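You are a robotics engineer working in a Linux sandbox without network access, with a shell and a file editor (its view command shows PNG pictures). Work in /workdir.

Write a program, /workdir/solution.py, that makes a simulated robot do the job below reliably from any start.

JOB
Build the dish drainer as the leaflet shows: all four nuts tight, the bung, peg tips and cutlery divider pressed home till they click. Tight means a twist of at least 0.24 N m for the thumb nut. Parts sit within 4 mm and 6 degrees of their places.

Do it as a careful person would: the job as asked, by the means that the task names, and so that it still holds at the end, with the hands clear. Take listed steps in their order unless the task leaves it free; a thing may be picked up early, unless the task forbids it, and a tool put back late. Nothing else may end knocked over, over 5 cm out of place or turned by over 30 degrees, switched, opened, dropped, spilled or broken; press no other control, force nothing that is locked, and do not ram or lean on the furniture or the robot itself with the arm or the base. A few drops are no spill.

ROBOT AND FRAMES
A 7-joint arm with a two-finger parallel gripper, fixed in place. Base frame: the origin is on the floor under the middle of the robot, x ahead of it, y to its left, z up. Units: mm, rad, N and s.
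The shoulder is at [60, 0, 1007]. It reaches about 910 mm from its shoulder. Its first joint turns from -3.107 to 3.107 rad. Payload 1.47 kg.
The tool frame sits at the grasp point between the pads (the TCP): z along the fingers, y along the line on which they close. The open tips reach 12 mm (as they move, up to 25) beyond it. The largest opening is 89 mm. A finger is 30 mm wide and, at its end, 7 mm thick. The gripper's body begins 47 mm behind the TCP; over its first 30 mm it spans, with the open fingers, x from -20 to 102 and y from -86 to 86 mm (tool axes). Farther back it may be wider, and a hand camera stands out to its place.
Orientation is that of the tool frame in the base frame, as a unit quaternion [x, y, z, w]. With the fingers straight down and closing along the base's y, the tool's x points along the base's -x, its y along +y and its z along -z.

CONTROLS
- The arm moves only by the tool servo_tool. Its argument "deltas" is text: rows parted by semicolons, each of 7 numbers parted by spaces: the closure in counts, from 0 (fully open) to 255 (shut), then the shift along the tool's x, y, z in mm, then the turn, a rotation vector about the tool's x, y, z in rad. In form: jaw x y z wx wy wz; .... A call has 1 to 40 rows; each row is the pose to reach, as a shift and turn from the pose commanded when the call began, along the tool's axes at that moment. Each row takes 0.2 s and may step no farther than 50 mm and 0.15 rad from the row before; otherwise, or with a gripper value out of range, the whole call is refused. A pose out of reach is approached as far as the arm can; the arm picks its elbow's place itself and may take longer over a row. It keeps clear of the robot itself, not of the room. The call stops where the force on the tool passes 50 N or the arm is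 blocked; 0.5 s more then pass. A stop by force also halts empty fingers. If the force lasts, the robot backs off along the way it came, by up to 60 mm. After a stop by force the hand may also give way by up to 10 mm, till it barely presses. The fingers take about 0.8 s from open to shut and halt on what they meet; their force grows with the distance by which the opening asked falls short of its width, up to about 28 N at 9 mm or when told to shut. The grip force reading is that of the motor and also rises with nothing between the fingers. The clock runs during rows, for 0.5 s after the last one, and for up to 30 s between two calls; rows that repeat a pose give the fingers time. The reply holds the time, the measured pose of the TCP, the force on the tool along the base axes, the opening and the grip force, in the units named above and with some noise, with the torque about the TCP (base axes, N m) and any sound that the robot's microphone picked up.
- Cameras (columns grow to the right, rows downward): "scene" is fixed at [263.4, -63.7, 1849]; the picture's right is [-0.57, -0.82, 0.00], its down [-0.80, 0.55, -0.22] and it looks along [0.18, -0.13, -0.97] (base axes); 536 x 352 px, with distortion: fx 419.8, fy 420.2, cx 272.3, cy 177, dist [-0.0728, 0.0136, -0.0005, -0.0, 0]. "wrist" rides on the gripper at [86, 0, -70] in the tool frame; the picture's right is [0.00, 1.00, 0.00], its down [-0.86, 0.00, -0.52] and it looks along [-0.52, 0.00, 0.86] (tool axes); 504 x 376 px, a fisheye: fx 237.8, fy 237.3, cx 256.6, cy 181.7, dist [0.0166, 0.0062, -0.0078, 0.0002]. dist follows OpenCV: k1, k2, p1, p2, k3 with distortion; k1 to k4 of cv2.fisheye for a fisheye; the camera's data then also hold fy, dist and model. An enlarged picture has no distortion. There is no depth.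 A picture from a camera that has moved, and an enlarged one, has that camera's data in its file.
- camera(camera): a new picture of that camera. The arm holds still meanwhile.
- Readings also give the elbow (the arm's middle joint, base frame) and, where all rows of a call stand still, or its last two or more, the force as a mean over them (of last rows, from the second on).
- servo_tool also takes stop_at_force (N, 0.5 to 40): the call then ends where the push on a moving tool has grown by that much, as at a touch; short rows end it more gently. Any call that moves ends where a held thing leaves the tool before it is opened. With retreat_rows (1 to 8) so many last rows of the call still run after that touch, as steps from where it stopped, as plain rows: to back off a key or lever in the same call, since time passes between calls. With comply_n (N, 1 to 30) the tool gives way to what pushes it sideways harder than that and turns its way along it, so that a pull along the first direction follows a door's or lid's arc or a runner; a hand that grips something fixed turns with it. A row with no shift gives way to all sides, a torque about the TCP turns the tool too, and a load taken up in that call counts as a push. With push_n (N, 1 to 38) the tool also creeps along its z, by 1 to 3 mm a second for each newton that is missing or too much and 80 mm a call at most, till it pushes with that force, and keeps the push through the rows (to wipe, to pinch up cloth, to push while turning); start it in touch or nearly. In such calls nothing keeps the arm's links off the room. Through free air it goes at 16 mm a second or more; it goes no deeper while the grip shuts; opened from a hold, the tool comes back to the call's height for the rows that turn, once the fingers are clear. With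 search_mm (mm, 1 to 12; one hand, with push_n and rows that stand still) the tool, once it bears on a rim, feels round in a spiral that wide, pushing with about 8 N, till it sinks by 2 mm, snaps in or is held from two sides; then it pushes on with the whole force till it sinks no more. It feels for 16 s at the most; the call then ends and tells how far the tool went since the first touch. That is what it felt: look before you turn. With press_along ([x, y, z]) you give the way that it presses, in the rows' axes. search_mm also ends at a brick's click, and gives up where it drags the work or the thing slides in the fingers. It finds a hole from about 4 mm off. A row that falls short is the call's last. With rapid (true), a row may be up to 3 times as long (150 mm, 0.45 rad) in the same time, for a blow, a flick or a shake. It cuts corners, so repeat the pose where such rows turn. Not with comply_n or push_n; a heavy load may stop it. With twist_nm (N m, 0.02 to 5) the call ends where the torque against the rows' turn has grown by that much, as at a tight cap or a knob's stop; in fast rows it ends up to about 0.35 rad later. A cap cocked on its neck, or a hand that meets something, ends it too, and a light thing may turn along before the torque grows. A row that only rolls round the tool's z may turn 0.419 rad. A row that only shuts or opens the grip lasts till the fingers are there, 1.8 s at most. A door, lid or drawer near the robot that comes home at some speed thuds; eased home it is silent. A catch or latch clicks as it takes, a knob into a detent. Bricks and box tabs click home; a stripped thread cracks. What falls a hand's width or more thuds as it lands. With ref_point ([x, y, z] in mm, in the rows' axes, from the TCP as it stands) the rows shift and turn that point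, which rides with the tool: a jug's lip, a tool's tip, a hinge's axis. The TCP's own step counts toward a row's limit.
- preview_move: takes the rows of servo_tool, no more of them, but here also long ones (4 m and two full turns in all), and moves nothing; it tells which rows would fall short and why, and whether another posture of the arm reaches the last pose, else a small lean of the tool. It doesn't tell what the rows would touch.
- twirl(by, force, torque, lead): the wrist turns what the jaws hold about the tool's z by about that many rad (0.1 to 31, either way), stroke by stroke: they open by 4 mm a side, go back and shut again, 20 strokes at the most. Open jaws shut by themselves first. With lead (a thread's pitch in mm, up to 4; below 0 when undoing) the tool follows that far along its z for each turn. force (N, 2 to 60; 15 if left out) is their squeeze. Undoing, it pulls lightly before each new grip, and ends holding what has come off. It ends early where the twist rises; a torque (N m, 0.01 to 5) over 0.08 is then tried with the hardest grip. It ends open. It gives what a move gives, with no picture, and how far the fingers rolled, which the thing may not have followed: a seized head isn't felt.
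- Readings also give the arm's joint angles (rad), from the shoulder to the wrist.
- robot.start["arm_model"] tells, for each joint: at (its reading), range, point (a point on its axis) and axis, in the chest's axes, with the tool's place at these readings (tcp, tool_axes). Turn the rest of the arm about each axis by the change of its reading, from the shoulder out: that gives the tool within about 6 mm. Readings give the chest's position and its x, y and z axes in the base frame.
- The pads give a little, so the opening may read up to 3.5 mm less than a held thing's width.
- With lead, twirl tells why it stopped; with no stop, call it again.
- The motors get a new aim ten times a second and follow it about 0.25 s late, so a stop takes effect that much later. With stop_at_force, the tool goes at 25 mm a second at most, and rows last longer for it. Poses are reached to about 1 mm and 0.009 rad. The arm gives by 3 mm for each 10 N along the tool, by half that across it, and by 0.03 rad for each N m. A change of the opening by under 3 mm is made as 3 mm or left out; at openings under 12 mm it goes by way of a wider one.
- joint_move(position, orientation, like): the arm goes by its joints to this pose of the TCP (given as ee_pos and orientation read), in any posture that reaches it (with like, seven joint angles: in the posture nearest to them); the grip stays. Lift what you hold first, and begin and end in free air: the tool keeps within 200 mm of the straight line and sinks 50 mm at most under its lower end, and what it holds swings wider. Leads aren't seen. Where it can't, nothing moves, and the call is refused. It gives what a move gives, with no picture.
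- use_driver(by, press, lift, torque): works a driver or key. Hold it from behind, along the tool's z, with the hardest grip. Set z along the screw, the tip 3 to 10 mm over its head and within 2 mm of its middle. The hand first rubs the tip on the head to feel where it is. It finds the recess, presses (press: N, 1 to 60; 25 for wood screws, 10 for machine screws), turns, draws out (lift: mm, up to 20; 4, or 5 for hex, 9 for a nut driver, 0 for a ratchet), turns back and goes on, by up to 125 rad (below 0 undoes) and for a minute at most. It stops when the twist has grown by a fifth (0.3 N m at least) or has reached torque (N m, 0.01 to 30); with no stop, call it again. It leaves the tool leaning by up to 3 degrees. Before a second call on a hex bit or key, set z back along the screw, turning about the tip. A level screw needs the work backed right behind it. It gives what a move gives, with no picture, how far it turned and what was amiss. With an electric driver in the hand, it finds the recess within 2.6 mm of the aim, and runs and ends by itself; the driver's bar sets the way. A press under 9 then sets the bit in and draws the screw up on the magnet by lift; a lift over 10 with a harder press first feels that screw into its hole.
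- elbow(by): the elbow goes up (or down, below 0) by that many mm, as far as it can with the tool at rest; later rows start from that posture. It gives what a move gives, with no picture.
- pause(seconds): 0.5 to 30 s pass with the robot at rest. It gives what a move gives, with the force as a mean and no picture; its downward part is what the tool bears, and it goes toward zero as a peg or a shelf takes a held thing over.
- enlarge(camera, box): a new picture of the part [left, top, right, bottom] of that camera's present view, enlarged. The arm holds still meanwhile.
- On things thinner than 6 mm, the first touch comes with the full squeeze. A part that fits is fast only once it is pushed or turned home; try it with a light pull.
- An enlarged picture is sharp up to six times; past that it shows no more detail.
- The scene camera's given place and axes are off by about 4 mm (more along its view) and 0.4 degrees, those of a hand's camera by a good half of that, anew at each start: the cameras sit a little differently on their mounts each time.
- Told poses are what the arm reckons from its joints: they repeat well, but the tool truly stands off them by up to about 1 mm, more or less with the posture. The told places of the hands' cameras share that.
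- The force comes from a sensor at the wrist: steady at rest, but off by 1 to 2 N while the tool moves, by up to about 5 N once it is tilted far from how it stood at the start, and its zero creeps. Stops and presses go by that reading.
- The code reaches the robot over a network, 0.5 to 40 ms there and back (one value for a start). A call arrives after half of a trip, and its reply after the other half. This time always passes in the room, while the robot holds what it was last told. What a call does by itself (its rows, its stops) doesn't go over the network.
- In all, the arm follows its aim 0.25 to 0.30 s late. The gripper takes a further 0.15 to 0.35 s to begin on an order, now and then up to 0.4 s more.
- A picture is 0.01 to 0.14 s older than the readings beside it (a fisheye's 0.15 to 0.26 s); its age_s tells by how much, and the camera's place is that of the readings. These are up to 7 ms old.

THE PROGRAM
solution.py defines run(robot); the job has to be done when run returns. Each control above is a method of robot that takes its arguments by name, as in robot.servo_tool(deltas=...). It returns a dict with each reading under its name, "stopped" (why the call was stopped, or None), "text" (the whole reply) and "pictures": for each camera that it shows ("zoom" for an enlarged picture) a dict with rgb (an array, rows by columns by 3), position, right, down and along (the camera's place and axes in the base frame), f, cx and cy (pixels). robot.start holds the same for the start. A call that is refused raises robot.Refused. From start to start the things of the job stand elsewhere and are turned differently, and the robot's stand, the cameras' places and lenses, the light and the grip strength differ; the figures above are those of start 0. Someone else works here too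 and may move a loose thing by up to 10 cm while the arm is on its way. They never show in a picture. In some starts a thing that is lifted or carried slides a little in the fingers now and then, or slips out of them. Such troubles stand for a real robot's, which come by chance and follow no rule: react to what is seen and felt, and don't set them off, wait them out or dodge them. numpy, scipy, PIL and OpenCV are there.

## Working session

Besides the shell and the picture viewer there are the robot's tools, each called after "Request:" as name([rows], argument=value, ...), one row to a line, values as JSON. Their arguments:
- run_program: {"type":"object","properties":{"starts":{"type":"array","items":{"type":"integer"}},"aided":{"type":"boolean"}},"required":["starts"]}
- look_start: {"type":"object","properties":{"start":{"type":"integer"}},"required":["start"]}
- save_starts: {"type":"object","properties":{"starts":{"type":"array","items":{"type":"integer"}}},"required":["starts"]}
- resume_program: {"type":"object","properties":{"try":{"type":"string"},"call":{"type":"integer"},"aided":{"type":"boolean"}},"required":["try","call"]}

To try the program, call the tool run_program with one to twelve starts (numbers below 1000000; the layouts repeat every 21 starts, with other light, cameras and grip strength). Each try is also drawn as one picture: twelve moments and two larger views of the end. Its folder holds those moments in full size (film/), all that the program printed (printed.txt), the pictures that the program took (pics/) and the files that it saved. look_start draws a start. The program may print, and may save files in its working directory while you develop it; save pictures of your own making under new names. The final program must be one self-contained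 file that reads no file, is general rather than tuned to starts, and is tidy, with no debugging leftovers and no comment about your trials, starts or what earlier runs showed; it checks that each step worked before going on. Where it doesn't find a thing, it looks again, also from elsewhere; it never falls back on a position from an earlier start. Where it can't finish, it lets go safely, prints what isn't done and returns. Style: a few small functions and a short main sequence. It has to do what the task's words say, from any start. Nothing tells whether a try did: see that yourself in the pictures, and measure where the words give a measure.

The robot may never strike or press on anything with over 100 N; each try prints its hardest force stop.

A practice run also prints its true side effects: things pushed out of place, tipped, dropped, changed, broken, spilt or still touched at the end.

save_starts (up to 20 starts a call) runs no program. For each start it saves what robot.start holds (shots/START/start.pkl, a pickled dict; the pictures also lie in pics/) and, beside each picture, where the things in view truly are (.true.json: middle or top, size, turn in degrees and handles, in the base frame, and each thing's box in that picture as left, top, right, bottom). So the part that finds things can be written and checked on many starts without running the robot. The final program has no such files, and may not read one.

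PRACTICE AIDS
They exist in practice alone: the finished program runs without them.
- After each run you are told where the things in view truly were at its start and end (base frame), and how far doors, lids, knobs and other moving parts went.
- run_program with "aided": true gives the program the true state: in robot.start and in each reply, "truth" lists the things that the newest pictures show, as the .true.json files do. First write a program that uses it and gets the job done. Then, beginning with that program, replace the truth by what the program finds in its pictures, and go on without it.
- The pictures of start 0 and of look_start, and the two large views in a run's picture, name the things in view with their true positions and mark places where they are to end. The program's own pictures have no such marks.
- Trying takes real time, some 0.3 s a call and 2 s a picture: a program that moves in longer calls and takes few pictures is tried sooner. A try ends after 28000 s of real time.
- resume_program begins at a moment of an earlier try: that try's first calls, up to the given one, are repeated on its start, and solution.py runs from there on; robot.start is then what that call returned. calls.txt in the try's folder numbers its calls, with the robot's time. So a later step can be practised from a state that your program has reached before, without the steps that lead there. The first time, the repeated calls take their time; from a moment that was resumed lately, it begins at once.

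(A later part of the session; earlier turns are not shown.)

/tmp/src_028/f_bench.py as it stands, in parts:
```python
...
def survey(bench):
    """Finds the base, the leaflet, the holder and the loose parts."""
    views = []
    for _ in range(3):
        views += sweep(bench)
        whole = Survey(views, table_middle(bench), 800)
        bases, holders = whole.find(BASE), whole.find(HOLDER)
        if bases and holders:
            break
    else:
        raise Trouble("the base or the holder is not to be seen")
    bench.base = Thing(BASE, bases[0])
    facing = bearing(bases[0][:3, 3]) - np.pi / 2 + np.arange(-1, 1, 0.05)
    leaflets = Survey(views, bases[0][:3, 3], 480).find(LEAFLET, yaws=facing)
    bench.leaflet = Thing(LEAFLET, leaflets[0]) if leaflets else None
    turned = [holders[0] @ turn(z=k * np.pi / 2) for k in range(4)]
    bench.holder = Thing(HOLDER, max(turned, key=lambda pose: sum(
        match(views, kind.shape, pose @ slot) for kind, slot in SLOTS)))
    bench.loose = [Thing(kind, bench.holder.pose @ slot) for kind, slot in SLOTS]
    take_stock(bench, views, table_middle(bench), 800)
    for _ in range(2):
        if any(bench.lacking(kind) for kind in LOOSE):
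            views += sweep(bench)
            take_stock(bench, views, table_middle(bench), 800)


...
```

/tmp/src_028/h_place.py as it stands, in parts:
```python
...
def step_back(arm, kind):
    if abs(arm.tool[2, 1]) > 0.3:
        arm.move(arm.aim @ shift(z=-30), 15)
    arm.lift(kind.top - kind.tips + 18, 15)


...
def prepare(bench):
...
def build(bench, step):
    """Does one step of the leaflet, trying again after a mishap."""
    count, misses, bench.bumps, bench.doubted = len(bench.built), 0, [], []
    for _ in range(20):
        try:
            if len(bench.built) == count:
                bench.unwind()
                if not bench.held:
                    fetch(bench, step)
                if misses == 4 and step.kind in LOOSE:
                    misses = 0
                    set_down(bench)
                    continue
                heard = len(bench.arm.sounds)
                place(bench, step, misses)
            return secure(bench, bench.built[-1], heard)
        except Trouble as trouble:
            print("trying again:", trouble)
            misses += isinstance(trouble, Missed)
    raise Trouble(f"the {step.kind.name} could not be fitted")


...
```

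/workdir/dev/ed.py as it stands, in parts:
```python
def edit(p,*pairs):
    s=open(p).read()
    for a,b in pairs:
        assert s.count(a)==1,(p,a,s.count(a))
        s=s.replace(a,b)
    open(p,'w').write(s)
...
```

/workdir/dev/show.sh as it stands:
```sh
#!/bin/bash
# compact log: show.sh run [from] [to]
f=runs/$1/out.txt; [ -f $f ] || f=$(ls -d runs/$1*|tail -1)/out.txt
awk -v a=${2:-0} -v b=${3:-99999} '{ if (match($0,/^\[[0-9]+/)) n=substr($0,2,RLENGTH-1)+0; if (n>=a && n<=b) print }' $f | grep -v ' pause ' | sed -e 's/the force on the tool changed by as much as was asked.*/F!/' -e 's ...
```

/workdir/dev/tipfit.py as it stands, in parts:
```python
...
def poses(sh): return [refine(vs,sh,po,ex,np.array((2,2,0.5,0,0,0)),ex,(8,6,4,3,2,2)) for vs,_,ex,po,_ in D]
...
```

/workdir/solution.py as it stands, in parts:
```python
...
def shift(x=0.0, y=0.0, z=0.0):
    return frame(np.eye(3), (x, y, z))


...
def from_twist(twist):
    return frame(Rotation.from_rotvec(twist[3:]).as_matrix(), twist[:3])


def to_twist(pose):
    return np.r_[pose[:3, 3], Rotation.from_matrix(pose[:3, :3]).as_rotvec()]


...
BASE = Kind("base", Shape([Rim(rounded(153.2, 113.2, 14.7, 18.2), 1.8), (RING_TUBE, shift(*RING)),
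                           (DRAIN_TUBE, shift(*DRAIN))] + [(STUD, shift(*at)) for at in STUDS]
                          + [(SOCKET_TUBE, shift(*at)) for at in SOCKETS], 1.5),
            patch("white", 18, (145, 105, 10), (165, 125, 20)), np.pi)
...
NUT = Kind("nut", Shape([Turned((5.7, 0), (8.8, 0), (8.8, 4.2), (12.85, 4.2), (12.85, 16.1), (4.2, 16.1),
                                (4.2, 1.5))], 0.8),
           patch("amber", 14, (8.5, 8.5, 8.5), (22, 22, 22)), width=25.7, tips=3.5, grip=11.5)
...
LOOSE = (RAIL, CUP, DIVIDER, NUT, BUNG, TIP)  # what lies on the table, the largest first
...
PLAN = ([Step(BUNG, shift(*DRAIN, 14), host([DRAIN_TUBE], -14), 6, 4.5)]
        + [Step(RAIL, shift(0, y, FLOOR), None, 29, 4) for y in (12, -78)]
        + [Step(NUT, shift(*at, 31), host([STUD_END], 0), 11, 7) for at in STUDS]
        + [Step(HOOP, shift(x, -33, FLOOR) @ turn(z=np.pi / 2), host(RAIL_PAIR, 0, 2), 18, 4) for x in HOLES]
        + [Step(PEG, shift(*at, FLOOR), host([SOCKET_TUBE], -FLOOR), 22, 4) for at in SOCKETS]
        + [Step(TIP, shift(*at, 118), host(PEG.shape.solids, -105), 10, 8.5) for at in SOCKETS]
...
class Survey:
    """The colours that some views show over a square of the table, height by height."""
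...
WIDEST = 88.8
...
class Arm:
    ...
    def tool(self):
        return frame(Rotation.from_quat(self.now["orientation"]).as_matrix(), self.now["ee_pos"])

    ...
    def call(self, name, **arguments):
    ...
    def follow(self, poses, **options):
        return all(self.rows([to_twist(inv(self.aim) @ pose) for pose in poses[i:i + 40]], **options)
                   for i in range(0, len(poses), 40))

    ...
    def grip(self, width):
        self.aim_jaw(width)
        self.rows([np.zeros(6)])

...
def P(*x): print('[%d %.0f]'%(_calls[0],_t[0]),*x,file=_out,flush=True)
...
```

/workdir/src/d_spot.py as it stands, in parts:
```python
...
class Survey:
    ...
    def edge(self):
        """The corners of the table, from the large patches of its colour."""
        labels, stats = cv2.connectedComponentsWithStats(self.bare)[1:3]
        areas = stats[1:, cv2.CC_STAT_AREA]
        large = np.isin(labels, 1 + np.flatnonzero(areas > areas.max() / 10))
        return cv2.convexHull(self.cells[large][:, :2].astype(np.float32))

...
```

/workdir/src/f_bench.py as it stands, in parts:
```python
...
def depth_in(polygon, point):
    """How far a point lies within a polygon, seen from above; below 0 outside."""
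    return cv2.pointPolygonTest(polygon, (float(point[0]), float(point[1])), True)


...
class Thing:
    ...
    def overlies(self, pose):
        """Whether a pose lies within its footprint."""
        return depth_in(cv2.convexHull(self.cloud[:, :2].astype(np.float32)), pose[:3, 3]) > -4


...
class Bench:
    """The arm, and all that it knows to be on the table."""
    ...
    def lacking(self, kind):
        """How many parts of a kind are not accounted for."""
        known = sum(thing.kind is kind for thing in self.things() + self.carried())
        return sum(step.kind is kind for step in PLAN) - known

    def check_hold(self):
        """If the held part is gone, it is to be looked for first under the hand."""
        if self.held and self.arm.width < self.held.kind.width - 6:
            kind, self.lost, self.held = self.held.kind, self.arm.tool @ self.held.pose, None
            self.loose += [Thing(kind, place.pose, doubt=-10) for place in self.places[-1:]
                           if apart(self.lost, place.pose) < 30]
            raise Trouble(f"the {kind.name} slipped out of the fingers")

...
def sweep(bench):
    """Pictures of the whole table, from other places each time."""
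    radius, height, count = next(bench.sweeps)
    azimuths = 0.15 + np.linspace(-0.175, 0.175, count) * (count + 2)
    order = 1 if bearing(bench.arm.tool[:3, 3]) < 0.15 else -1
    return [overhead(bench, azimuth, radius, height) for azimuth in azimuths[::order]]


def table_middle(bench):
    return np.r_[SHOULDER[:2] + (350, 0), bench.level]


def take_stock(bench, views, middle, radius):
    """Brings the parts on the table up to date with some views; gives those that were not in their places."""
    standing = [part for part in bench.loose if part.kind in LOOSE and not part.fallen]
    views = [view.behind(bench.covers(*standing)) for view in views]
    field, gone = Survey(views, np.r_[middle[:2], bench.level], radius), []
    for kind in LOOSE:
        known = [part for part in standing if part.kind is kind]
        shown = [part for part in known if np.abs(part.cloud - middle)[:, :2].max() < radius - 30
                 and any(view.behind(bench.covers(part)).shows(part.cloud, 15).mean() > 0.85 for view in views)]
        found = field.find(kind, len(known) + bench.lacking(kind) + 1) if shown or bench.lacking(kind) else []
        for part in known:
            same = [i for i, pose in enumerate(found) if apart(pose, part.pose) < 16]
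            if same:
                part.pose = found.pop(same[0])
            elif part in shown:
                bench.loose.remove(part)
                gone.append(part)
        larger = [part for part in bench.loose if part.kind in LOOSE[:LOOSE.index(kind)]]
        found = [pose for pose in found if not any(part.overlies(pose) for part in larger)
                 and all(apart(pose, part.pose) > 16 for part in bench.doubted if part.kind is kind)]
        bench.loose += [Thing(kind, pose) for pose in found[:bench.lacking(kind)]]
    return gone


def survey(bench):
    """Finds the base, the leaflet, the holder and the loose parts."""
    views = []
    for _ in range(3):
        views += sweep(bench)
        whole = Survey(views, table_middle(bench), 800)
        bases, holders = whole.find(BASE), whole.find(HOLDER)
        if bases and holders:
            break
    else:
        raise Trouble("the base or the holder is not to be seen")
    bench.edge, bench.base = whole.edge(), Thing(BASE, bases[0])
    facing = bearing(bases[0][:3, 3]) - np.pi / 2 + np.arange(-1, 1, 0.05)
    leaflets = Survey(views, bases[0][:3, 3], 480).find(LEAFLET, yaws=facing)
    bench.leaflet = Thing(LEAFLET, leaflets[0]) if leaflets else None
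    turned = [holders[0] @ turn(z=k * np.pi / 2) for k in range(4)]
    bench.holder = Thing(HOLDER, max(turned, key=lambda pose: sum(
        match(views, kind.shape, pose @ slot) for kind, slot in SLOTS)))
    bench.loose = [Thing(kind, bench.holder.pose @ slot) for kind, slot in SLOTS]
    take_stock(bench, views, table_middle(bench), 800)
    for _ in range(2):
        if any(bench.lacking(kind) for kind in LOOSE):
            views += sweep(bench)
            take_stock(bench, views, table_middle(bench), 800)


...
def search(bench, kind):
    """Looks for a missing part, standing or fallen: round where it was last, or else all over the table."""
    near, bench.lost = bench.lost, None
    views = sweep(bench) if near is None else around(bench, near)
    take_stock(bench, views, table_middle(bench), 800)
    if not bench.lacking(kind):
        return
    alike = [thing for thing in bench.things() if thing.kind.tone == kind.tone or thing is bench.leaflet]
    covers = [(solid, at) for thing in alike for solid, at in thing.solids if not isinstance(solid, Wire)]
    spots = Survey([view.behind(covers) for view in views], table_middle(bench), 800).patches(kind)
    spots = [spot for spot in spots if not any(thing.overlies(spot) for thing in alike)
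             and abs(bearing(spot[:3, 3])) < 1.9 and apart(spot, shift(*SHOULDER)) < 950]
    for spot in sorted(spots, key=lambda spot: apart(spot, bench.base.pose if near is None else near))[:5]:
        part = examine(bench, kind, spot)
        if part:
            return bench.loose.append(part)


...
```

View /tmp/t.png

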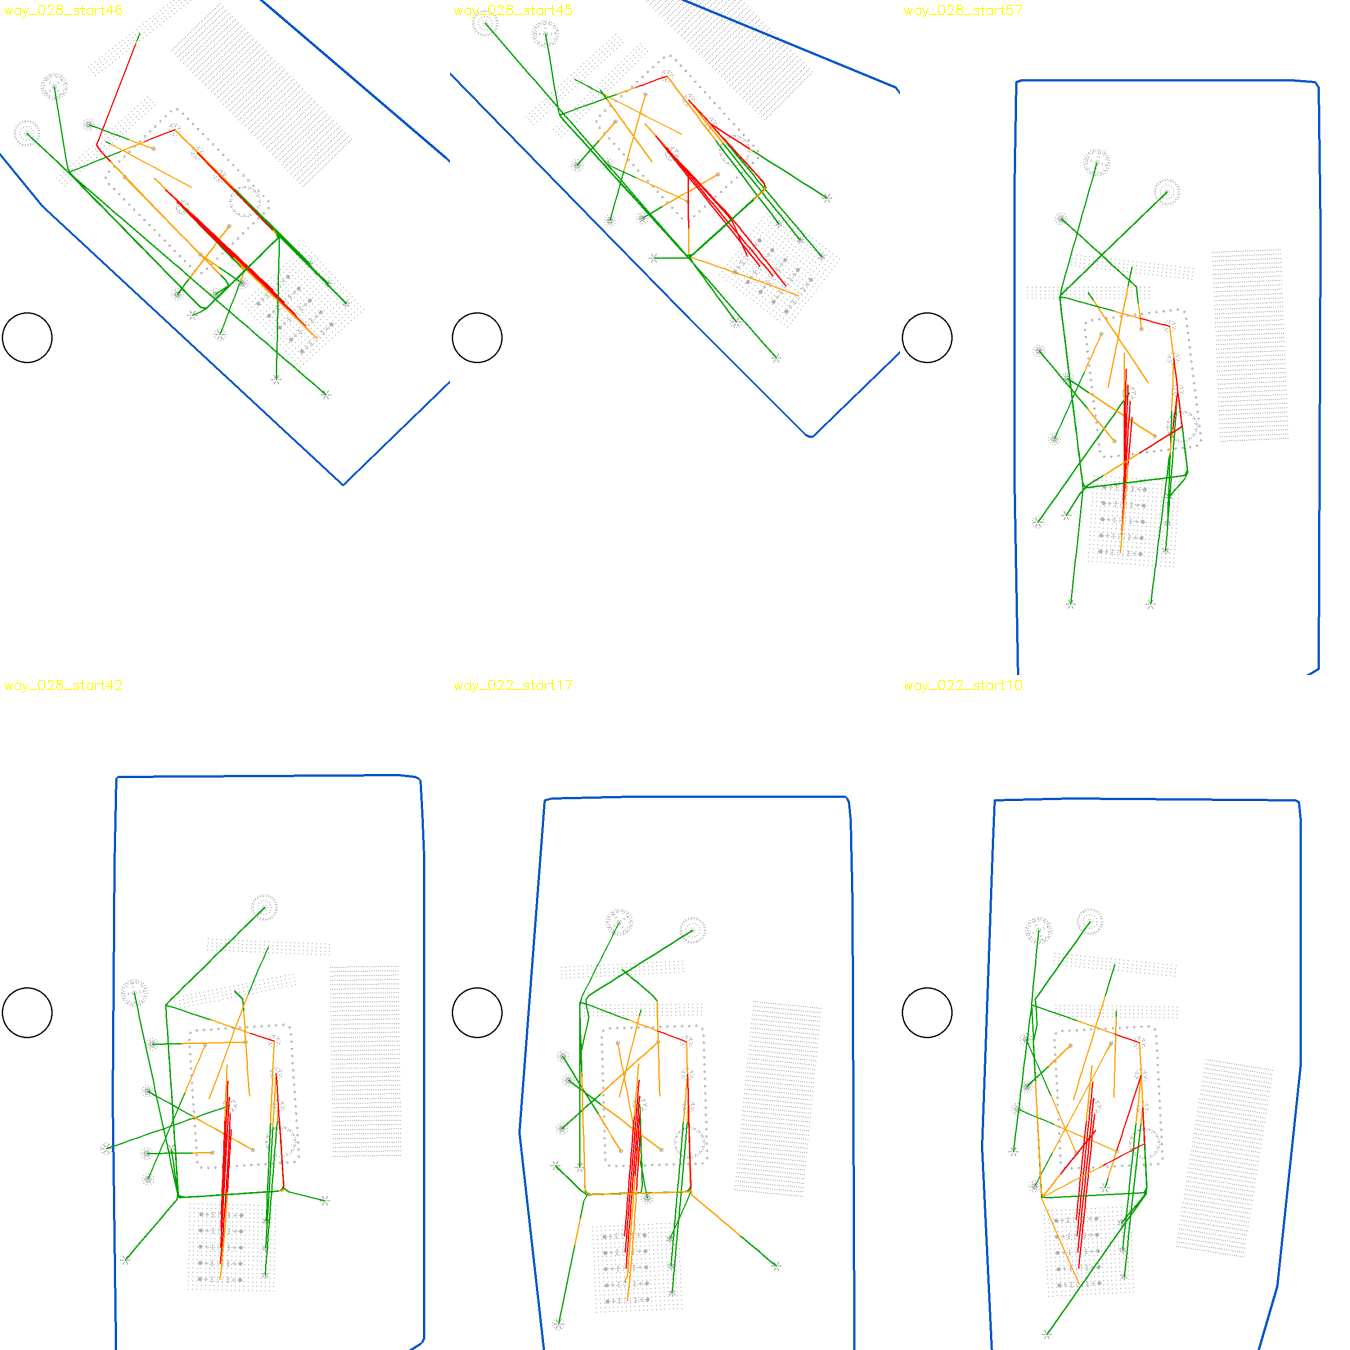

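```bash
cd /workdir; W=150 dev/show.sh 028_start42 0 60 | grep -E 'stock|chose|STATE|sight ' | head -14; for r in runs/02[78]*; do echo -n "${r#runs/}: "; grep -E 'stock gone \[\(' $r/out.txt | sed -E 's/^\[([0-9]+) .*gone (\[.*\]) lack.*/\1 \2/' | tr '\n' ' ' | cut -c1-200; echo; done
```

```text
[16 27]    stock gone [] lack [] [1, 2, 3, 4] 6.8s
[31 67] STATE step 0 bung
[31 67]    chose bung [ 236. -303.  741.] polar [350.34   0.    -0.     0.  ] at [ 0.  0. 35.] 0.5s
[35 76]    stock gone [('bung', [236.0, -303.0])] lack ['bung'] [9] 0.3s
[41 82]    stock gone [] lack [] [10, 11] 6.3s
[41 82]    chose bung [273. -32. 741.] polar [214.71   0.11  -0.    -0.15] at [-1.  0. 37.] 0.4s
[44 93]    fit sight BUNG [12] 0.83 at [274.  -29.9 740.6] d [ 0.63  1.81 -0.  ] [-0.  0.  0.] 0.1s
027_start42: 50 [('rail', [522.0, 47.0])] 

027_start46: 713 [('cup', [57.0, 452.0])] 

027_start48: 35 [('nut', [266.0, 222.0])] 

027_start50: 
027_start52: 34 [('tip', [329.0, -715.0])] 99 [('rail', [476.0, 109.0]), ('cup', [421.0, 203.0]), ('divider', [307.0, 183.0]), ('nut', [261.0, -214.0]), ('tip', [249.0, -306.0])] 131 [('rail', [512.0, 104.0])] 209

027_start54: 
027_start55: 625 [('tip', [789.0, 209.0])] 

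027_start56: 
027_start57: 139 [('nut', [345.0, -226.0])] 

027_start59: 137 [('rail', [381.0, 95.0])] 

027_start60: 
027_start62: 60 [('bung', [176.0, -404.0])] 

028_start42: 35 [('bung', [236.0, -303.0])] 

028_start43: 117 [('nut', [78.0, 459.0])] 

028_start44: 
028_start45: 
028_start46: 734 [('cup', [57.0, 452.0])] 814 [('cup', [57.0, 452.0])] 875 [('cup', [57.0, 452.0])] 951 [('cup', [57.0, 452.0])] 1011 [('cup', [57.0, 452.0])] 1072 [('cup', [57.0, 452.0])] 

028_start47: 
028_start54: 
028_start56: 
028_start57: 
028_start59: 
```

```bash
cd /workdir; python3 - <<'E'
exec(open('dev/ed.py').read())
edit('src/f_bench.py',
('''        found = [pose for pose in found if not any(part.overlies(pose) for part in larger)
                 and all(''','''        found = [pose for pose in found if bench.on_table(pose) and not any(part.overlies(pose) for part in larger)
                 and all('''),
('''    def check_hold(self):''','''    def on_table(self, pose):
        return depth_in(self.edge, pose[:3, 3]) > -8

    def check_hold(self):'''),
('''    bench.edge, bench.base = whole.edge(), Thing(BASE, bases[0])
''','''    bench.base = Thing(BASE, bases[0])
'''),
('''    take_stock(bench, views, table_middle(bench), 800)
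    for _ in range(2):
        if any(bench.lacking(kind) for kind in LOOSE):
            views += sweep(bench)
            take_stock(bench, views, table_middle(bench), 800)
''','''    for again in range(3):
        if any(bench.lacking(kind) for kind in LOOSE):
            views += sweep(bench) if again else []
            bench.edge = Survey(views, table_middle(bench), 800).edge()
            take_stock(bench, views, table_middle(bench), 800)
'''),
('''    spots = [spot for spot in spots if not any(thing.overlies(spot) for thing in alike)
''','''    spots = [spot for spot in spots if bench.on_table(spot) and not any(thing.overlies(spot) for thing in alike)
'''))
E
cat > dev/x2.py <<'E'

# ---- experiment: let each part go once on its way
import zlib
_dropped=set(); _rng=[None]; _cur=[None]
STEPS=[0,1,2,3,4,5,7,8,9,10,11,12,13,14,15,16,17,18,19]
DROPS={0,1,2,3,4,5,15,16,17,18,19}
_bring0=bring
def bring(bench,step):
    i=PLAN.index(step); arm=bench.arm; r=_rng[0]
    if i in DROPS and i not in _dropped:
        _dropped.add(i); follow=arm.follow
        def f(poses,**o):
            arm.follow=follow; k=int(r.uniform(0,0.55)*len(poses))
            if k: follow(poses[:k])
            P('DROP',step.kind.name,(arm.tool@bench.held.pose)[:3,3].round())
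            jaw=int((WIDEST-arm.width-4)/0.349); tw=[to_twist(inv(arm.aim)@p) for p in poses[k:k+5]]
            arm.aim=arm.aim@from_twist(tw[-1])
            arm.call('servo_tool',deltas=';'.join('%d '%(jaw if j<2 else 255)+' '.join('%.4f'%v for v in t) for j,t in enumerate(tw))); arm.grip(0)
            if arm.width>step.kind.width-6: P('NOT DROPPED')
            return False
        arm.follow=f
    return _bring0(bench,step)
_secure0=secure
def secure(bench,part,heard):
    if part.kind is NUT:
        part.pose=shift(z=6)@part.pose; return step_back(bench.arm,NUT)
    return _secure0(bench,part,heard)
def run(robot):
    bench=Bench(robot); _rng[0]=np.random.default_rng(zlib.crc32(robot.start['pictures']['wrist']['rgb'].tobytes()))
    prepare(bench); failed=0
    for i in STEPS:
        step=PLAN[i]
        try: build(bench,step); P('DONE',step.kind.name)
        except Trouble as t:
            P('FAILED',step.kind.name,t); failed+=1
            if bench.held: bench.held=None; bench.arm.grip(60)
            bench.built.append(Thing(step.kind,step.seat))
            if failed>1: break
E
sed -i 's/    for _ in range(20):\n        try:/XX/' src/h_place.py; dev/mk.sh dev/x2.py; sed -i 's/^    for _ in range(20):$/    for _ in range(12):/' solution.py; grep -n 'range(12):' solution.py
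```

```text
1826:    for _ in range(12):
```

Request:
run_program(starts=[1,2,3,4,6,8,10,11,13,16,17,19])

```text
start 1: the program ran to its end; ended at 2531 s after 1259 calls; force stops 0; side effects: dr nut3 on the floor; dr cup on the floor; picture: runs/030_start1/film.png
truly, at the start (base frame, mm): dish drainer base middle [427.0, 306.0, 761.0], turned -52.0 degrees; bamboo rail middle [324.0, 508.0, 749.0], turned 40.0 degrees; bamboo rail middle [270.0, 563.0, 749.0], turned 36.0 degrees; plate hoop middle [600.0, 112.0, 795.0], turned -50.0 degrees; plate hoop middle [623.0, 85.0, 795.0], turned -50.0 degrees; plate hoop middle [647.0, 58.0, 795.0], turned -50.0 degrees; plate hoop middle [667.0, 34.0, 795.0], turned -50.0 degrees; plate hoop middle [693.0, 3.0, 795.0], turned -50.0 degrees; glass peg middle [683.0, 170.0, 801.0], turned -50.0 degrees; glass peg middle [721.0, 124.0, 801.0], turned -50.0 degrees; glass peg middle [760.0, 78.0, 801.0], turned -50.0 degrees; cutlery cup middle [256.0, 672.0, 790.0], turned 19.0 degrees; drain bung middle [432.0, 63.0, 753.0], turned 75.0 degrees; thumb nut middle [169.0, 429.0, 748.0], turned -139.0 degrees; thumb nut middle [78.0, 457.0, 748.0], turned 83.0 degrees; thumb nut middle [516.0, -22.0, 748.0], turned 11.0 degrees
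truly, at the end (base frame, mm): dish drainer base middle [427.0, 306.0, 761.0], turned -52.0 degrees; bamboo rail middle [436.0, 313.0, 762.0], turned -52.0 degrees; bamboo rail middle [365.0, 258.0, 762.0], turned -52.0 degrees; plate hoop middle [399.0, 289.0, 804.0], turned -52.0 degrees; plate hoop middle [381.0, 312.0, 804.0], turned -52.0 degrees; plate hoop middle [442.0, 231.0, 804.0], turned -52.0 degrees; plate hoop middle [421.0, 260.0, 804.0], turned -52.0 degrees; plate hoop middle [355.0, 345.0, 804.0], turned -52.0 degrees; glass peg middle [413.0, 444.0, 810.0], turned 24.0 degrees; glass peg middle [458.0, 387.0, 810.0], turned 53.0 degrees; glass peg middle [502.0, 331.0, 810.0], turned -22.0 degrees; cutlery cup middle [257.0, 192.0, 784.0], turned -18.0 degrees; drain bung middle [412.0, 271.0, 767.0], turned -102.0 degrees; thumb nut middle [510.0, 218.0, 783.0], turned 139.0 degrees; thumb nut middle [291.0, 352.0, 783.0], turned -2.0 degrees; thumb nut middle [362.0, 408.0, 783.0], turned 79.0 degrees
trying again: the bung slipped out of the fingers
trying again: the bung is not as it was
trying again: the bung does not go in as it is held
trying again: the bung is not as it was
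trying again: the bung does not go in as it is held
trying again: the rail is not as it was
trying again: the rail slipped out of the fingers
trying again: the rail slipped out of the fingers
trying again: the rail is not as it was
trying again: the rail is not as it was
trying again: the nut slipped out of the fingers
trying again: the nut slipped out of the fingers
trying again: the nut slipped out of the fingers
trying again: the tip slipped out of the fingers
trying again: the tip slipped out of the fingers
trying again: the tip is out of reach or hemmed in
trying again: the tip is out of reach or hemmed in
trying again: the tip is out of reach or hemmed in
trying again: the tip is out of reach or hemmed in
trying again: the tip is out of reach or hemmed in
trying again: the tip is out of reach or hemmed in
trying again: the tip is out of reach or hemmed in
trying again: the tip is out of reach or hemmed in
trying again: the tip is out of reach or hemmed in
trying again: the tip is out of reach or hemmed in
trying again: the tip is out of reach or hemmed in
trying again: the tip is out of reach or hemmed in
trying again: the arm did not get to its goal
trying again: the base does not show clearly
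trying again: the base does not show clearly
trying again: the base does not show clearly
trying again: the base does not show clearly
trying again: the base does not show clearly
trying again: the base does not show clearly
trying again: the base does not show clearly
trying again: the base does not show clearly
trying again: the base does not show clearly
trying again: the base does not show clearly
trying again: the base does not show clearly

start 2: the program ran to its end; ended at 1424 s after 903 calls; force stops 0; side effects: none; picture: runs/030_start2/film.png
truly, at the start (base frame, mm): dish drainer base middle [530.0, -153.0, 761.0], turned -86.0 degrees; bamboo rail middle [523.0, 65.0, 749.0], turned 179.0 degrees; bamboo rail middle [529.0, 131.0, 749.0], turned 3.0 degrees; plate hoop middle [482.0, -430.0, 795.0], turned -84.0 degrees; plate hoop middle [486.0, -466.0, 795.0], turned -84.0 degrees; plate hoop middle [490.0, -502.0, 795.0], turned -84.0 degrees; plate hoop middle [493.0, -533.0, 795.0], turned -84.0 degrees; plate hoop middle [497.0, -574.0, 795.0], turned -84.0 degrees; glass peg middle [583.0, -430.0, 801.0], turned -84.0 degrees; glass peg middle [589.0, -489.0, 801.0], turned -84.0 degrees; glass peg middle [595.0, -549.0, 801.0], turned -84.0 degrees; cutlery cup middle [505.0, 305.0, 790.0], turned -157.0 degrees; drain bung middle [373.0, -148.0, 753.0], turned -84.0 degrees; thumb nut middle [314.0, 155.0, 748.0], turned -136.0 degrees; thumb nut middle [365.0, -434.0, 748.0], turned -35.0 degrees; thumb nut middle [359.0, -265.0, 748.0], turned 164.0 degrees
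truly, at the end (base frame, mm): dish drainer base middle [530.0, -153.0, 761.0], turned -86.0 degrees; bamboo rail middle [543.0, -153.0, 762.0], turned 94.0 degrees; bamboo rail middle [539.0, 111.0, 752.0], turned -6.0 degrees; plate hoop middle [495.0, -121.0, 804.0], turned -86.0 degrees; plate hoop middle [492.0, -84.0, 804.0], turned -86.0 degrees; plate hoop middle [498.0, -156.0, 804.0], turned -86.0 degrees; plate hoop middle [501.0, -196.0, 804.0], turned -85.0 degrees; plate hoop middle [503.0, -226.0, 804.0], turned 94.0 degrees; glass peg middle [597.0, -31.0, 810.0], turned -26.0 degrees; glass peg middle [601.0, -103.0, 810.0], turned -86.0 degrees; glass peg middle [606.0, -175.0, 810.0], turned -101.0 degrees; cutlery cup middle [611.0, -254.0, 803.0], turned 125.0 degrees; drain bung middle [498.0, -174.0, 767.0], turned -152.0 degrees; thumb nut middle [444.0, -39.0, 783.0], turned -146.0 degrees; thumb nut middle [411.0, -300.0, 748.0], turned -137.0 degrees; thumb nut middle [534.0, -33.0, 783.0], turned 173.0 degrees
trying again: the bung slipped out of the fingers
trying again: the bung is not as it was
trying again: the bung does not go in as it is held
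trying again: the rail slipped out of the fingers
trying again: the rail is out of reach or hemmed in
trying again: the rail is not as it was
trying again: the fingers missed the rail
trying again: the fingers missed the rail
trying again: the fingers missed the rail
trying again: the fingers missed the rail
trying again: the rail is out of reach or hemmed in
trying again: the fingers missed the rail
trying again: the fingers missed the rail
trying again: the fingers missed the rail
trying again: the fingers missed the rail
trying again: the rail is out of reach or hemmed in
trying again: the fingers missed the rail
trying again: the nut slipped out of the fingers
trying again: the nut slipped out of the fingers
trying again: the nut slipped out of the fingers
trying again: the fingers met something on their way to the nut
trying again: the tip slipped out of the fingers
trying again: the tip is not as it was
trying again: the arm did not get to its goal
trying again: the arm did not get to its goal
trying again: the tip has moved in the fingers
trying again: the arm did not get to its goal
trying again: the cup has moved in the fingers
trying again: the arm did not get to its goal

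start 3: the program ran to its end; ended at 1210 s after 699 calls; force stops 0; side effects: none; picture: runs/030_start3/film.png
truly, at the start (base frame, mm): dish drainer base middle [506.0, 443.0, 761.0], turned -48.0 degrees; bamboo rail middle [330.0, 550.0, 749.0], turned 45.0 degrees; bamboo rail middle [273.0, 573.0, 749.0], turned 43.0 degrees; plate hoop middle [658.0, 183.0, 795.0], turned -37.0 degrees; plate hoop middle [687.0, 161.0, 795.0], turned -37.0 degrees; plate hoop middle [715.0, 139.0, 795.0], turned -37.0 degrees; plate hoop middle [740.0, 120.0, 795.0], turned -37.0 degrees; plate hoop middle [773.0, 96.0, 795.0], turned -37.0 degrees; glass peg middle [726.0, 256.0, 801.0], turned -37.0 degrees; glass peg middle [774.0, 220.0, 801.0], turned -37.0 degrees; glass peg middle [822.0, 184.0, 801.0], turned -37.0 degrees; cutlery cup middle [74.0, 697.0, 790.0], turned 0.0 degrees; drain bung middle [633.0, 38.0, 753.0], turned -166.0 degrees; thumb nut middle [424.0, 267.0, 748.0], turned -132.0 degrees; thumb nut middle [278.0, 382.0, 748.0], turned 55.0 degrees; thumb nut middle [344.0, 386.0, 748.0], turned 173.0 degrees
truly, at the end (base frame, mm): dish drainer base middle [506.0, 443.0, 761.0], turned -48.0 degrees; bamboo rail middle [272.0, 459.0, 752.0], turned 144.0 degrees; bamboo rail middle [516.0, 451.0, 762.0], turned 132.0 degrees; plate hoop middle [658.0, 183.0, 795.0], turned -37.0 degrees; plate hoop middle [687.0, 161.0, 795.0], turned -37.0 degrees; plate hoop middle [715.0, 139.0, 795.0], turned -37.0 degrees; plate hoop middle [740.0, 120.0, 795.0], turned -37.0 degrees; plate hoop middle [773.0, 96.0, 795.0], turned -37.0 degrees; glass peg middle [726.0, 256.0, 801.0], turned -37.0 degrees; glass peg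 middle [774.0, 220.0, 801.0], turned -37.0 degrees; glass peg middle [822.0, 184.0, 801.0], turned -37.0 degrees; cutlery cup middle [74.0, 697.0, 790.0], turned 0.0 degrees; drain bung middle [494.0, 407.0, 767.0], turned -53.0 degrees; thumb nut middle [360.0, 326.0, 748.0], turned 31.0 degrees; thumb nut middle [434.0, 540.0, 783.0], turned 52.0 degrees; thumb nut middle [339.0, 383.0, 748.0], turned 165.0 degrees
trying again: the bung slipped out of the fingers
trying again: the rail slipped out of the fingers
trying again: the rail did not go in
trying again: the rail did not go in
trying again: the rail has moved in the fingers
trying again: the rail did not go in
trying again: the rail did not go in
trying again: the rail slipped out of the fingers
trying again: the rail is out of reach or hemmed in
trying again: the rail is out of reach or hemmed in
trying again: the rail is out of reach or hemmed in
trying again: the rail is out of reach or hemmed in
trying again: the rail is out of reach or hemmed in
trying again: the rail is out of reach or hemmed in
trying again: the rail is out of reach or hemmed in
trying again: the rail is out of reach or hemmed in
trying again: the rail is out of reach or hemmed in
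trying again: the rail is out of reach or hemmed in
trying again: the rail is out of reach or hemmed in
trying again: the nut slipped out of the fingers
trying again: the nut is not as it was
trying again: the nut slipped out of the fingers
trying again: the nut is not as it was
trying again: the nut is not as it was
trying again: the nut is not as it was
trying again: the nut is not as it was
trying again: the nut is not as it was
trying again: the nut is not as it was
trying again: the nut is not as it was
trying again: the nut is not as it was
trying again: the nut is not as it was
trying again: the nut is not as it was
trying again: the nut is not as it was

start 4: the program ran to its end; ended at 1876 s after 1076 calls; force stops 0; side effects: none; picture: runs/030_start4/film.png
truly, at the start (base frame, mm): dish drainer base middle [417.0, 325.0, 761.0], turned -45.0 degrees; bamboo rail middle [307.0, 674.0, 749.0], turned 39.0 degrees; bamboo rail middle [233.0, 434.0, 749.0], turned 42.0 degrees; plate hoop middle [605.0, 106.0, 795.0], turned -47.0 degrees; plate hoop middle [629.0, 80.0, 795.0], turned -47.0 degrees; plate hoop middle [654.0, 53.0, 795.0], turned -47.0 degrees; plate hoop middle [675.0, 30.0, 795.0], turned -47.0 degrees; plate hoop middle [703.0, 0.0, 795.0], turned -47.0 degrees; glass peg middle [685.0, 167.0, 801.0], turned -47.0 degrees; glass peg middle [725.0, 123.0, 801.0], turned -47.0 degrees; glass peg middle [766.0, 79.0, 801.0], turned -47.0 degrees; cutlery cup middle [57.0, 452.0, 790.0], turned -100.0 degrees; drain bung middle [487.0, 9.0, 753.0], turned 157.0 degrees; thumb nut middle [392.0, 99.0, 748.0], turned -83.0 degrees; thumb nut middle [194.0, 472.0, 748.0], turned -46.0 degrees; thumb nut middle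 [477.0, 99.0, 748.0], turned -50.0 degrees
truly, at the end (base frame, mm): dish drainer base middle [417.0, 325.0, 761.0], turned -45.0 degrees; bamboo rail middle [362.0, 270.0, 762.0], turned -45.0 degrees; bamboo rail middle [426.0, 333.0, 762.0], turned -45.0 degrees; plate hoop middle [394.0, 302.0, 804.0], turned -45.0 degrees; plate hoop middle [366.0, 329.0, 804.0], turned -45.0 degrees; plate hoop middle [444.0, 252.0, 804.0], turned -45.0 degrees; plate hoop middle [417.0, 279.0, 804.0], turned -45.0 degrees; plate hoop middle [343.0, 353.0, 804.0], turned -45.0 degrees; glass peg middle [438.0, 411.0, 810.0], turned 30.0 degrees; glass peg middle [386.0, 462.0, 810.0], turned 30.0 degrees; glass peg middle [488.0, 359.0, 810.0], turned -15.0 degrees; cutlery cup middle [545.0, 302.0, 803.0], turned 128.0 degrees; drain bung middle [406.0, 289.0, 767.0], turned -100.0 degrees; thumb nut middle [341.0, 418.0, 783.0], turned -39.0 degrees; thumb nut middle [510.0, 248.0, 783.0], turned -29.0 degrees; thumb nut middle [277.0, 355.0, 783.0], turned -66.0 degrees
trying again: the bung slipped out of the fingers
trying again: the bung is not as it was
trying again: the bung does not go in as it is held
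trying again: the rail slipped out of the fingers
trying again: the rail slipped out of the fingers
trying again: the rail is not as it was
trying again: the rail is not as it was
trying again: the rail does not go in as it is held
trying again: the arm did not get to its goal
trying again: the nut slipped out of the fingers
trying again: the nut slipped out of the fingers
trying again: the tip slipped out of the fingers
trying again: the tip is not as it was
trying again: the tip slipped out of the fingers
trying again: the tip is not as it was
trying again: the tip does not go in as it is held
trying again: the tip is not as it was
trying again: the tip does not go in as it is held
trying again: the tip is not as it was
trying again: the arm did not get to its goal
trying again: the tip has moved in the fingers
trying again: the cup slipped out of the fingers
trying again: the cup does not go in as it is held
trying again: the divider slipped out of the fingers

start 6: the program ran to its end; ended at 1539 s after 861 calls; force stops 0; side effects: dr rail1 is still touched; picture: runs/030_start6/film.png
truly, at the start (base frame, mm): dish drainer base middle [537.0, 259.0, 761.0], turned -44.0 degrees; bamboo rail middle [450.0, 519.0, 749.0], turned -129.0 degrees; bamboo rail middle [313.0, 483.0, 749.0], turned 50.0 degrees; plate hoop middle [681.0, 90.0, 795.0], turned -43.0 degrees; plate hoop middle [707.0, 65.0, 795.0], turned -43.0 degrees; plate hoop middle [733.0, 41.0, 795.0], turned -43.0 degrees; plate hoop middle [756.0, 19.0, 795.0], turned -43.0 degrees; plate hoop middle [786.0, -9.0, 795.0], turned -43.0 degrees; glass peg middle [757.0, 156.0, 801.0], turned -43.0 degrees; glass peg middle [800.0, 115.0, 801.0], turned -43.0 degrees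; glass peg middle [844.0, 74.0, 801.0], turned -43.0 degrees; cutlery cup middle [158.0, 619.0, 790.0], turned 95.0 degrees; drain bung middle [401.0, 130.0, 753.0], turned -14.0 degrees; thumb nut middle [340.0, 355.0, 748.0], turned -57.0 degrees; thumb nut middle [269.0, 223.0, 748.0], turned -62.0 degrees; thumb nut middle [629.0, -38.0, 748.0], turned 162.0 degrees
truly, at the end (base frame, mm): dish drainer base middle [537.0, 259.0, 761.0], turned -44.0 degrees; bamboo rail middle [545.0, 267.0, 762.0], turned 136.0 degrees; bamboo rail middle [383.0, 413.0, 752.0], turned 38.0 degrees; plate hoop middle [681.0, 90.0, 795.0], turned -43.0 degrees; plate hoop middle [707.0, 65.0, 795.0], turned -43.0 degrees; plate hoop middle [733.0, 41.0, 795.0], turned -43.0 degrees; plate hoop middle [756.0, 19.0, 795.0], turned -43.0 degrees; plate hoop middle [786.0, -9.0, 795.0], turned -43.0 degrees; glass peg middle [757.0, 156.0, 801.0], turned -43.0 degrees; glass peg middle [800.0, 115.0, 801.0], turned -43.0 degrees; glass peg middle [844.0, 74.0, 801.0], turned -43.0 degrees; cutlery cup middle [158.0, 619.0, 790.0], turned 95.0 degrees; drain bung middle [526.0, 222.0, 767.0], turned 6.0 degrees; thumb nut middle [348.0, 342.0, 748.0], turned -60.0 degrees; thumb nut middle [459.0, 351.0, 783.0], turned -60.0 degrees; thumb nut middle [631.0, 183.0, 783.0], turned 34.0 degrees
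trying again: the bung slipped out of the fingers
trying again: the bung is not as it was
trying again: no bung is to be seen
trying again: no bung is to be seen
trying again: no bung is to be seen
trying again: the bung does not go in as it is held
trying again: the bung is not as it was
trying again: the rail slipped out of the fingers
trying again: the rail is not as it was
trying again: the rail is not as it was
trying again: the fingers missed the rail
trying again: the fingers missed the rail
trying again: the fingers missed the rail
trying again: the fingers missed the rail
trying again: the rail is out of reach or hemmed in
trying again: the fingers missed the rail
trying again: the fingers missed the rail
trying again: the fingers missed the rail
trying again: the fingers missed the rail
trying again: the rail is out of reach or hemmed in
trying again: the fingers missed the rail
trying again: the nut slipped out of the fingers
trying again: the fingers met something on their way to the nut
trying again: the nut slipped out of the fingers
trying again: the fingers met something on their way to the nut
trying again: the fingers met something on their way to the nut
trying again: the nut is out of reach or hemmed in
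trying again: the fingers met something on their way to the nut
trying again: the fingers met something on their way to the nut
trying again: the nut is out of reach or hemmed in
trying again: the nut is out of reach or hemmed in
trying again: the nut is out of reach or hemmed in
trying again: the nut slipped out of the fingers
trying again: the nut is not as it was
trying again: the fingers met something on their way to the nut
trying again: the nut is out of reach or hemmed in

start 8: the program ran to its end; ended at 760 s after 495 calls; force stops 0; side effects: dr rail1 is still touched; picture: runs/030_start8/film.png
truly, at the start (base frame, mm): dish drainer base middle [459.0, -183.0, 761.0], turned -89.0 degrees; bamboo rail middle [422.0, 5.0, 749.0], turned 0.0 degrees; bamboo rail middle [531.0, 55.0, 749.0], turned -175.0 degrees; plate hoop middle [416.0, -448.0, 795.0], turned -92.0 degrees; plate hoop middle [414.0, -484.0, 795.0], turned -92.0 degrees; plate hoop middle [413.0, -520.0, 795.0], turned -92.0 degrees; plate hoop middle [411.0, -551.0, 795.0], turned -92.0 degrees; plate hoop middle [410.0, -592.0, 795.0], turned -92.0 degrees; glass peg middle [515.0, -462.0, 801.0], turned -92.0 degrees; glass peg middle [513.0, -522.0, 801.0], turned -92.0 degrees; glass peg middle [510.0, -582.0, 801.0], turned -92.0 degrees; cutlery cup middle [473.0, 187.0, 790.0], turned 100.0 degrees; drain bung middle [239.0, -481.0, 753.0], turned -88.0 degrees; thumb nut middle [259.0, -314.0, 748.0], turned -94.0 degrees; thumb nut middle [294.0, 73.0, 748.0], turned 115.0 degrees; thumb nut middle [237.0, -234.0, 748.0], turned 104.0 degrees
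truly, at the end (base frame, mm): dish drainer base middle [457.0, -181.0, 761.0], turned -89.0 degrees; bamboo rail middle [533.0, 37.0, 752.0], turned 1.0 degrees; bamboo rail middle [520.0, 66.0, 752.0], turned -176.0 degrees; plate hoop middle [416.0, -448.0, 795.0], turned -92.0 degrees; plate hoop middle [414.0, -484.0, 795.0], turned -92.0 degrees; plate hoop middle [413.0, -520.0, 795.0], turned -92.0 degrees; plate hoop middle [411.0, -551.0, 795.0], turned -92.0 degrees; plate hoop middle [410.0, -592.0, 795.0], turned -92.0 degrees; glass peg middle [515.0, -462.0, 801.0], turned -92.0 degrees; glass peg middle [513.0, -522.0, 801.0], turned -92.0 degrees; glass peg middle [510.0, -582.0, 801.0], turned -92.0 degrees; cutlery cup middle [473.0, 187.0, 790.0], turned 100.0 degrees; drain bung middle [424.0, -200.0, 767.0], turned -157.0 degrees; thumb nut middle [259.0, -314.0, 748.0], turned -94.0 degrees; thumb nut middle [294.0, 73.0, 748.0], turned 115.0 degrees; thumb nut middle [237.0, -234.0, 748.0], turned 104.0 degrees
trying again: the bung slipped out of the fingers
trying again: the bung is not as it was
trying again: the bung does not go in as it is held
trying again: the rail slipped out of the fingers
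trying again: the fingers missed the rail
trying again: the fingers missed the rail
trying again: the fingers missed the rail
trying again: the rail is not as it was
trying again: the fingers missed the rail
trying again: the fingers missed the rail
trying again: the fingers missed the rail
trying again: the fingers missed the rail
trying again: the rail is out of reach or hemmed in
trying again: the rail does not go in as it is held
trying again: the rail is not as it was
trying again: the rail slipped out of the fingers
trying again: the rail is not as it was
trying again: the rail is not as it was
trying again: the rail did not go in
trying again: the rail did not go in
trying again: the rail did not go in
trying again: the rail did not go in
trying again: the rail is not as it was
trying again: the rail is not as it was
trying again: the rail is not as it was
trying again: the fingers met something on their way to the rail

start 10: the program ran to its end; ended at 1182 s after 686 calls; force stops 0; side effects: none; picture: runs/030_start10/film.png
truly, at the start (base frame, mm): dish drainer base middle [463.0, -190.0, 761.0], turned -87.0 degrees; bamboo rail middle [481.0, 3.0, 749.0], turned -1.0 degrees; bamboo rail middle [477.0, 107.0, 749.0], turned -6.0 degrees; plate hoop middle [393.0, -461.0, 795.0], turned -87.0 degrees; plate hoop middle [394.0, -497.0, 795.0], turned -87.0 degrees; plate hoop middle [396.0, -533.0, 795.0], turned -87.0 degrees; plate hoop middle [398.0, -564.0, 795.0], turned -87.0 degrees; plate hoop middle [400.0, -605.0, 795.0], turned -87.0 degrees; glass peg middle [493.0, -466.0, 801.0], turned -87.0 degrees; glass peg middle [496.0, -526.0, 801.0], turned -87.0 degrees; glass peg middle [499.0, -585.0, 801.0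], turned -87.0 degrees; cutlery cup middle [423.0, 203.0, 790.0], turned -143.0 degrees; drain bung middle [397.0, -665.0, 753.0], turned -26.0 degrees; thumb nut middle [281.0, -165.0, 748.0], turned -163.0 degrees; thumb nut middle [300.0, -386.0, 748.0], turned -49.0 degrees; thumb nut middle [280.0, -60.0, 748.0], turned 33.0 degrees
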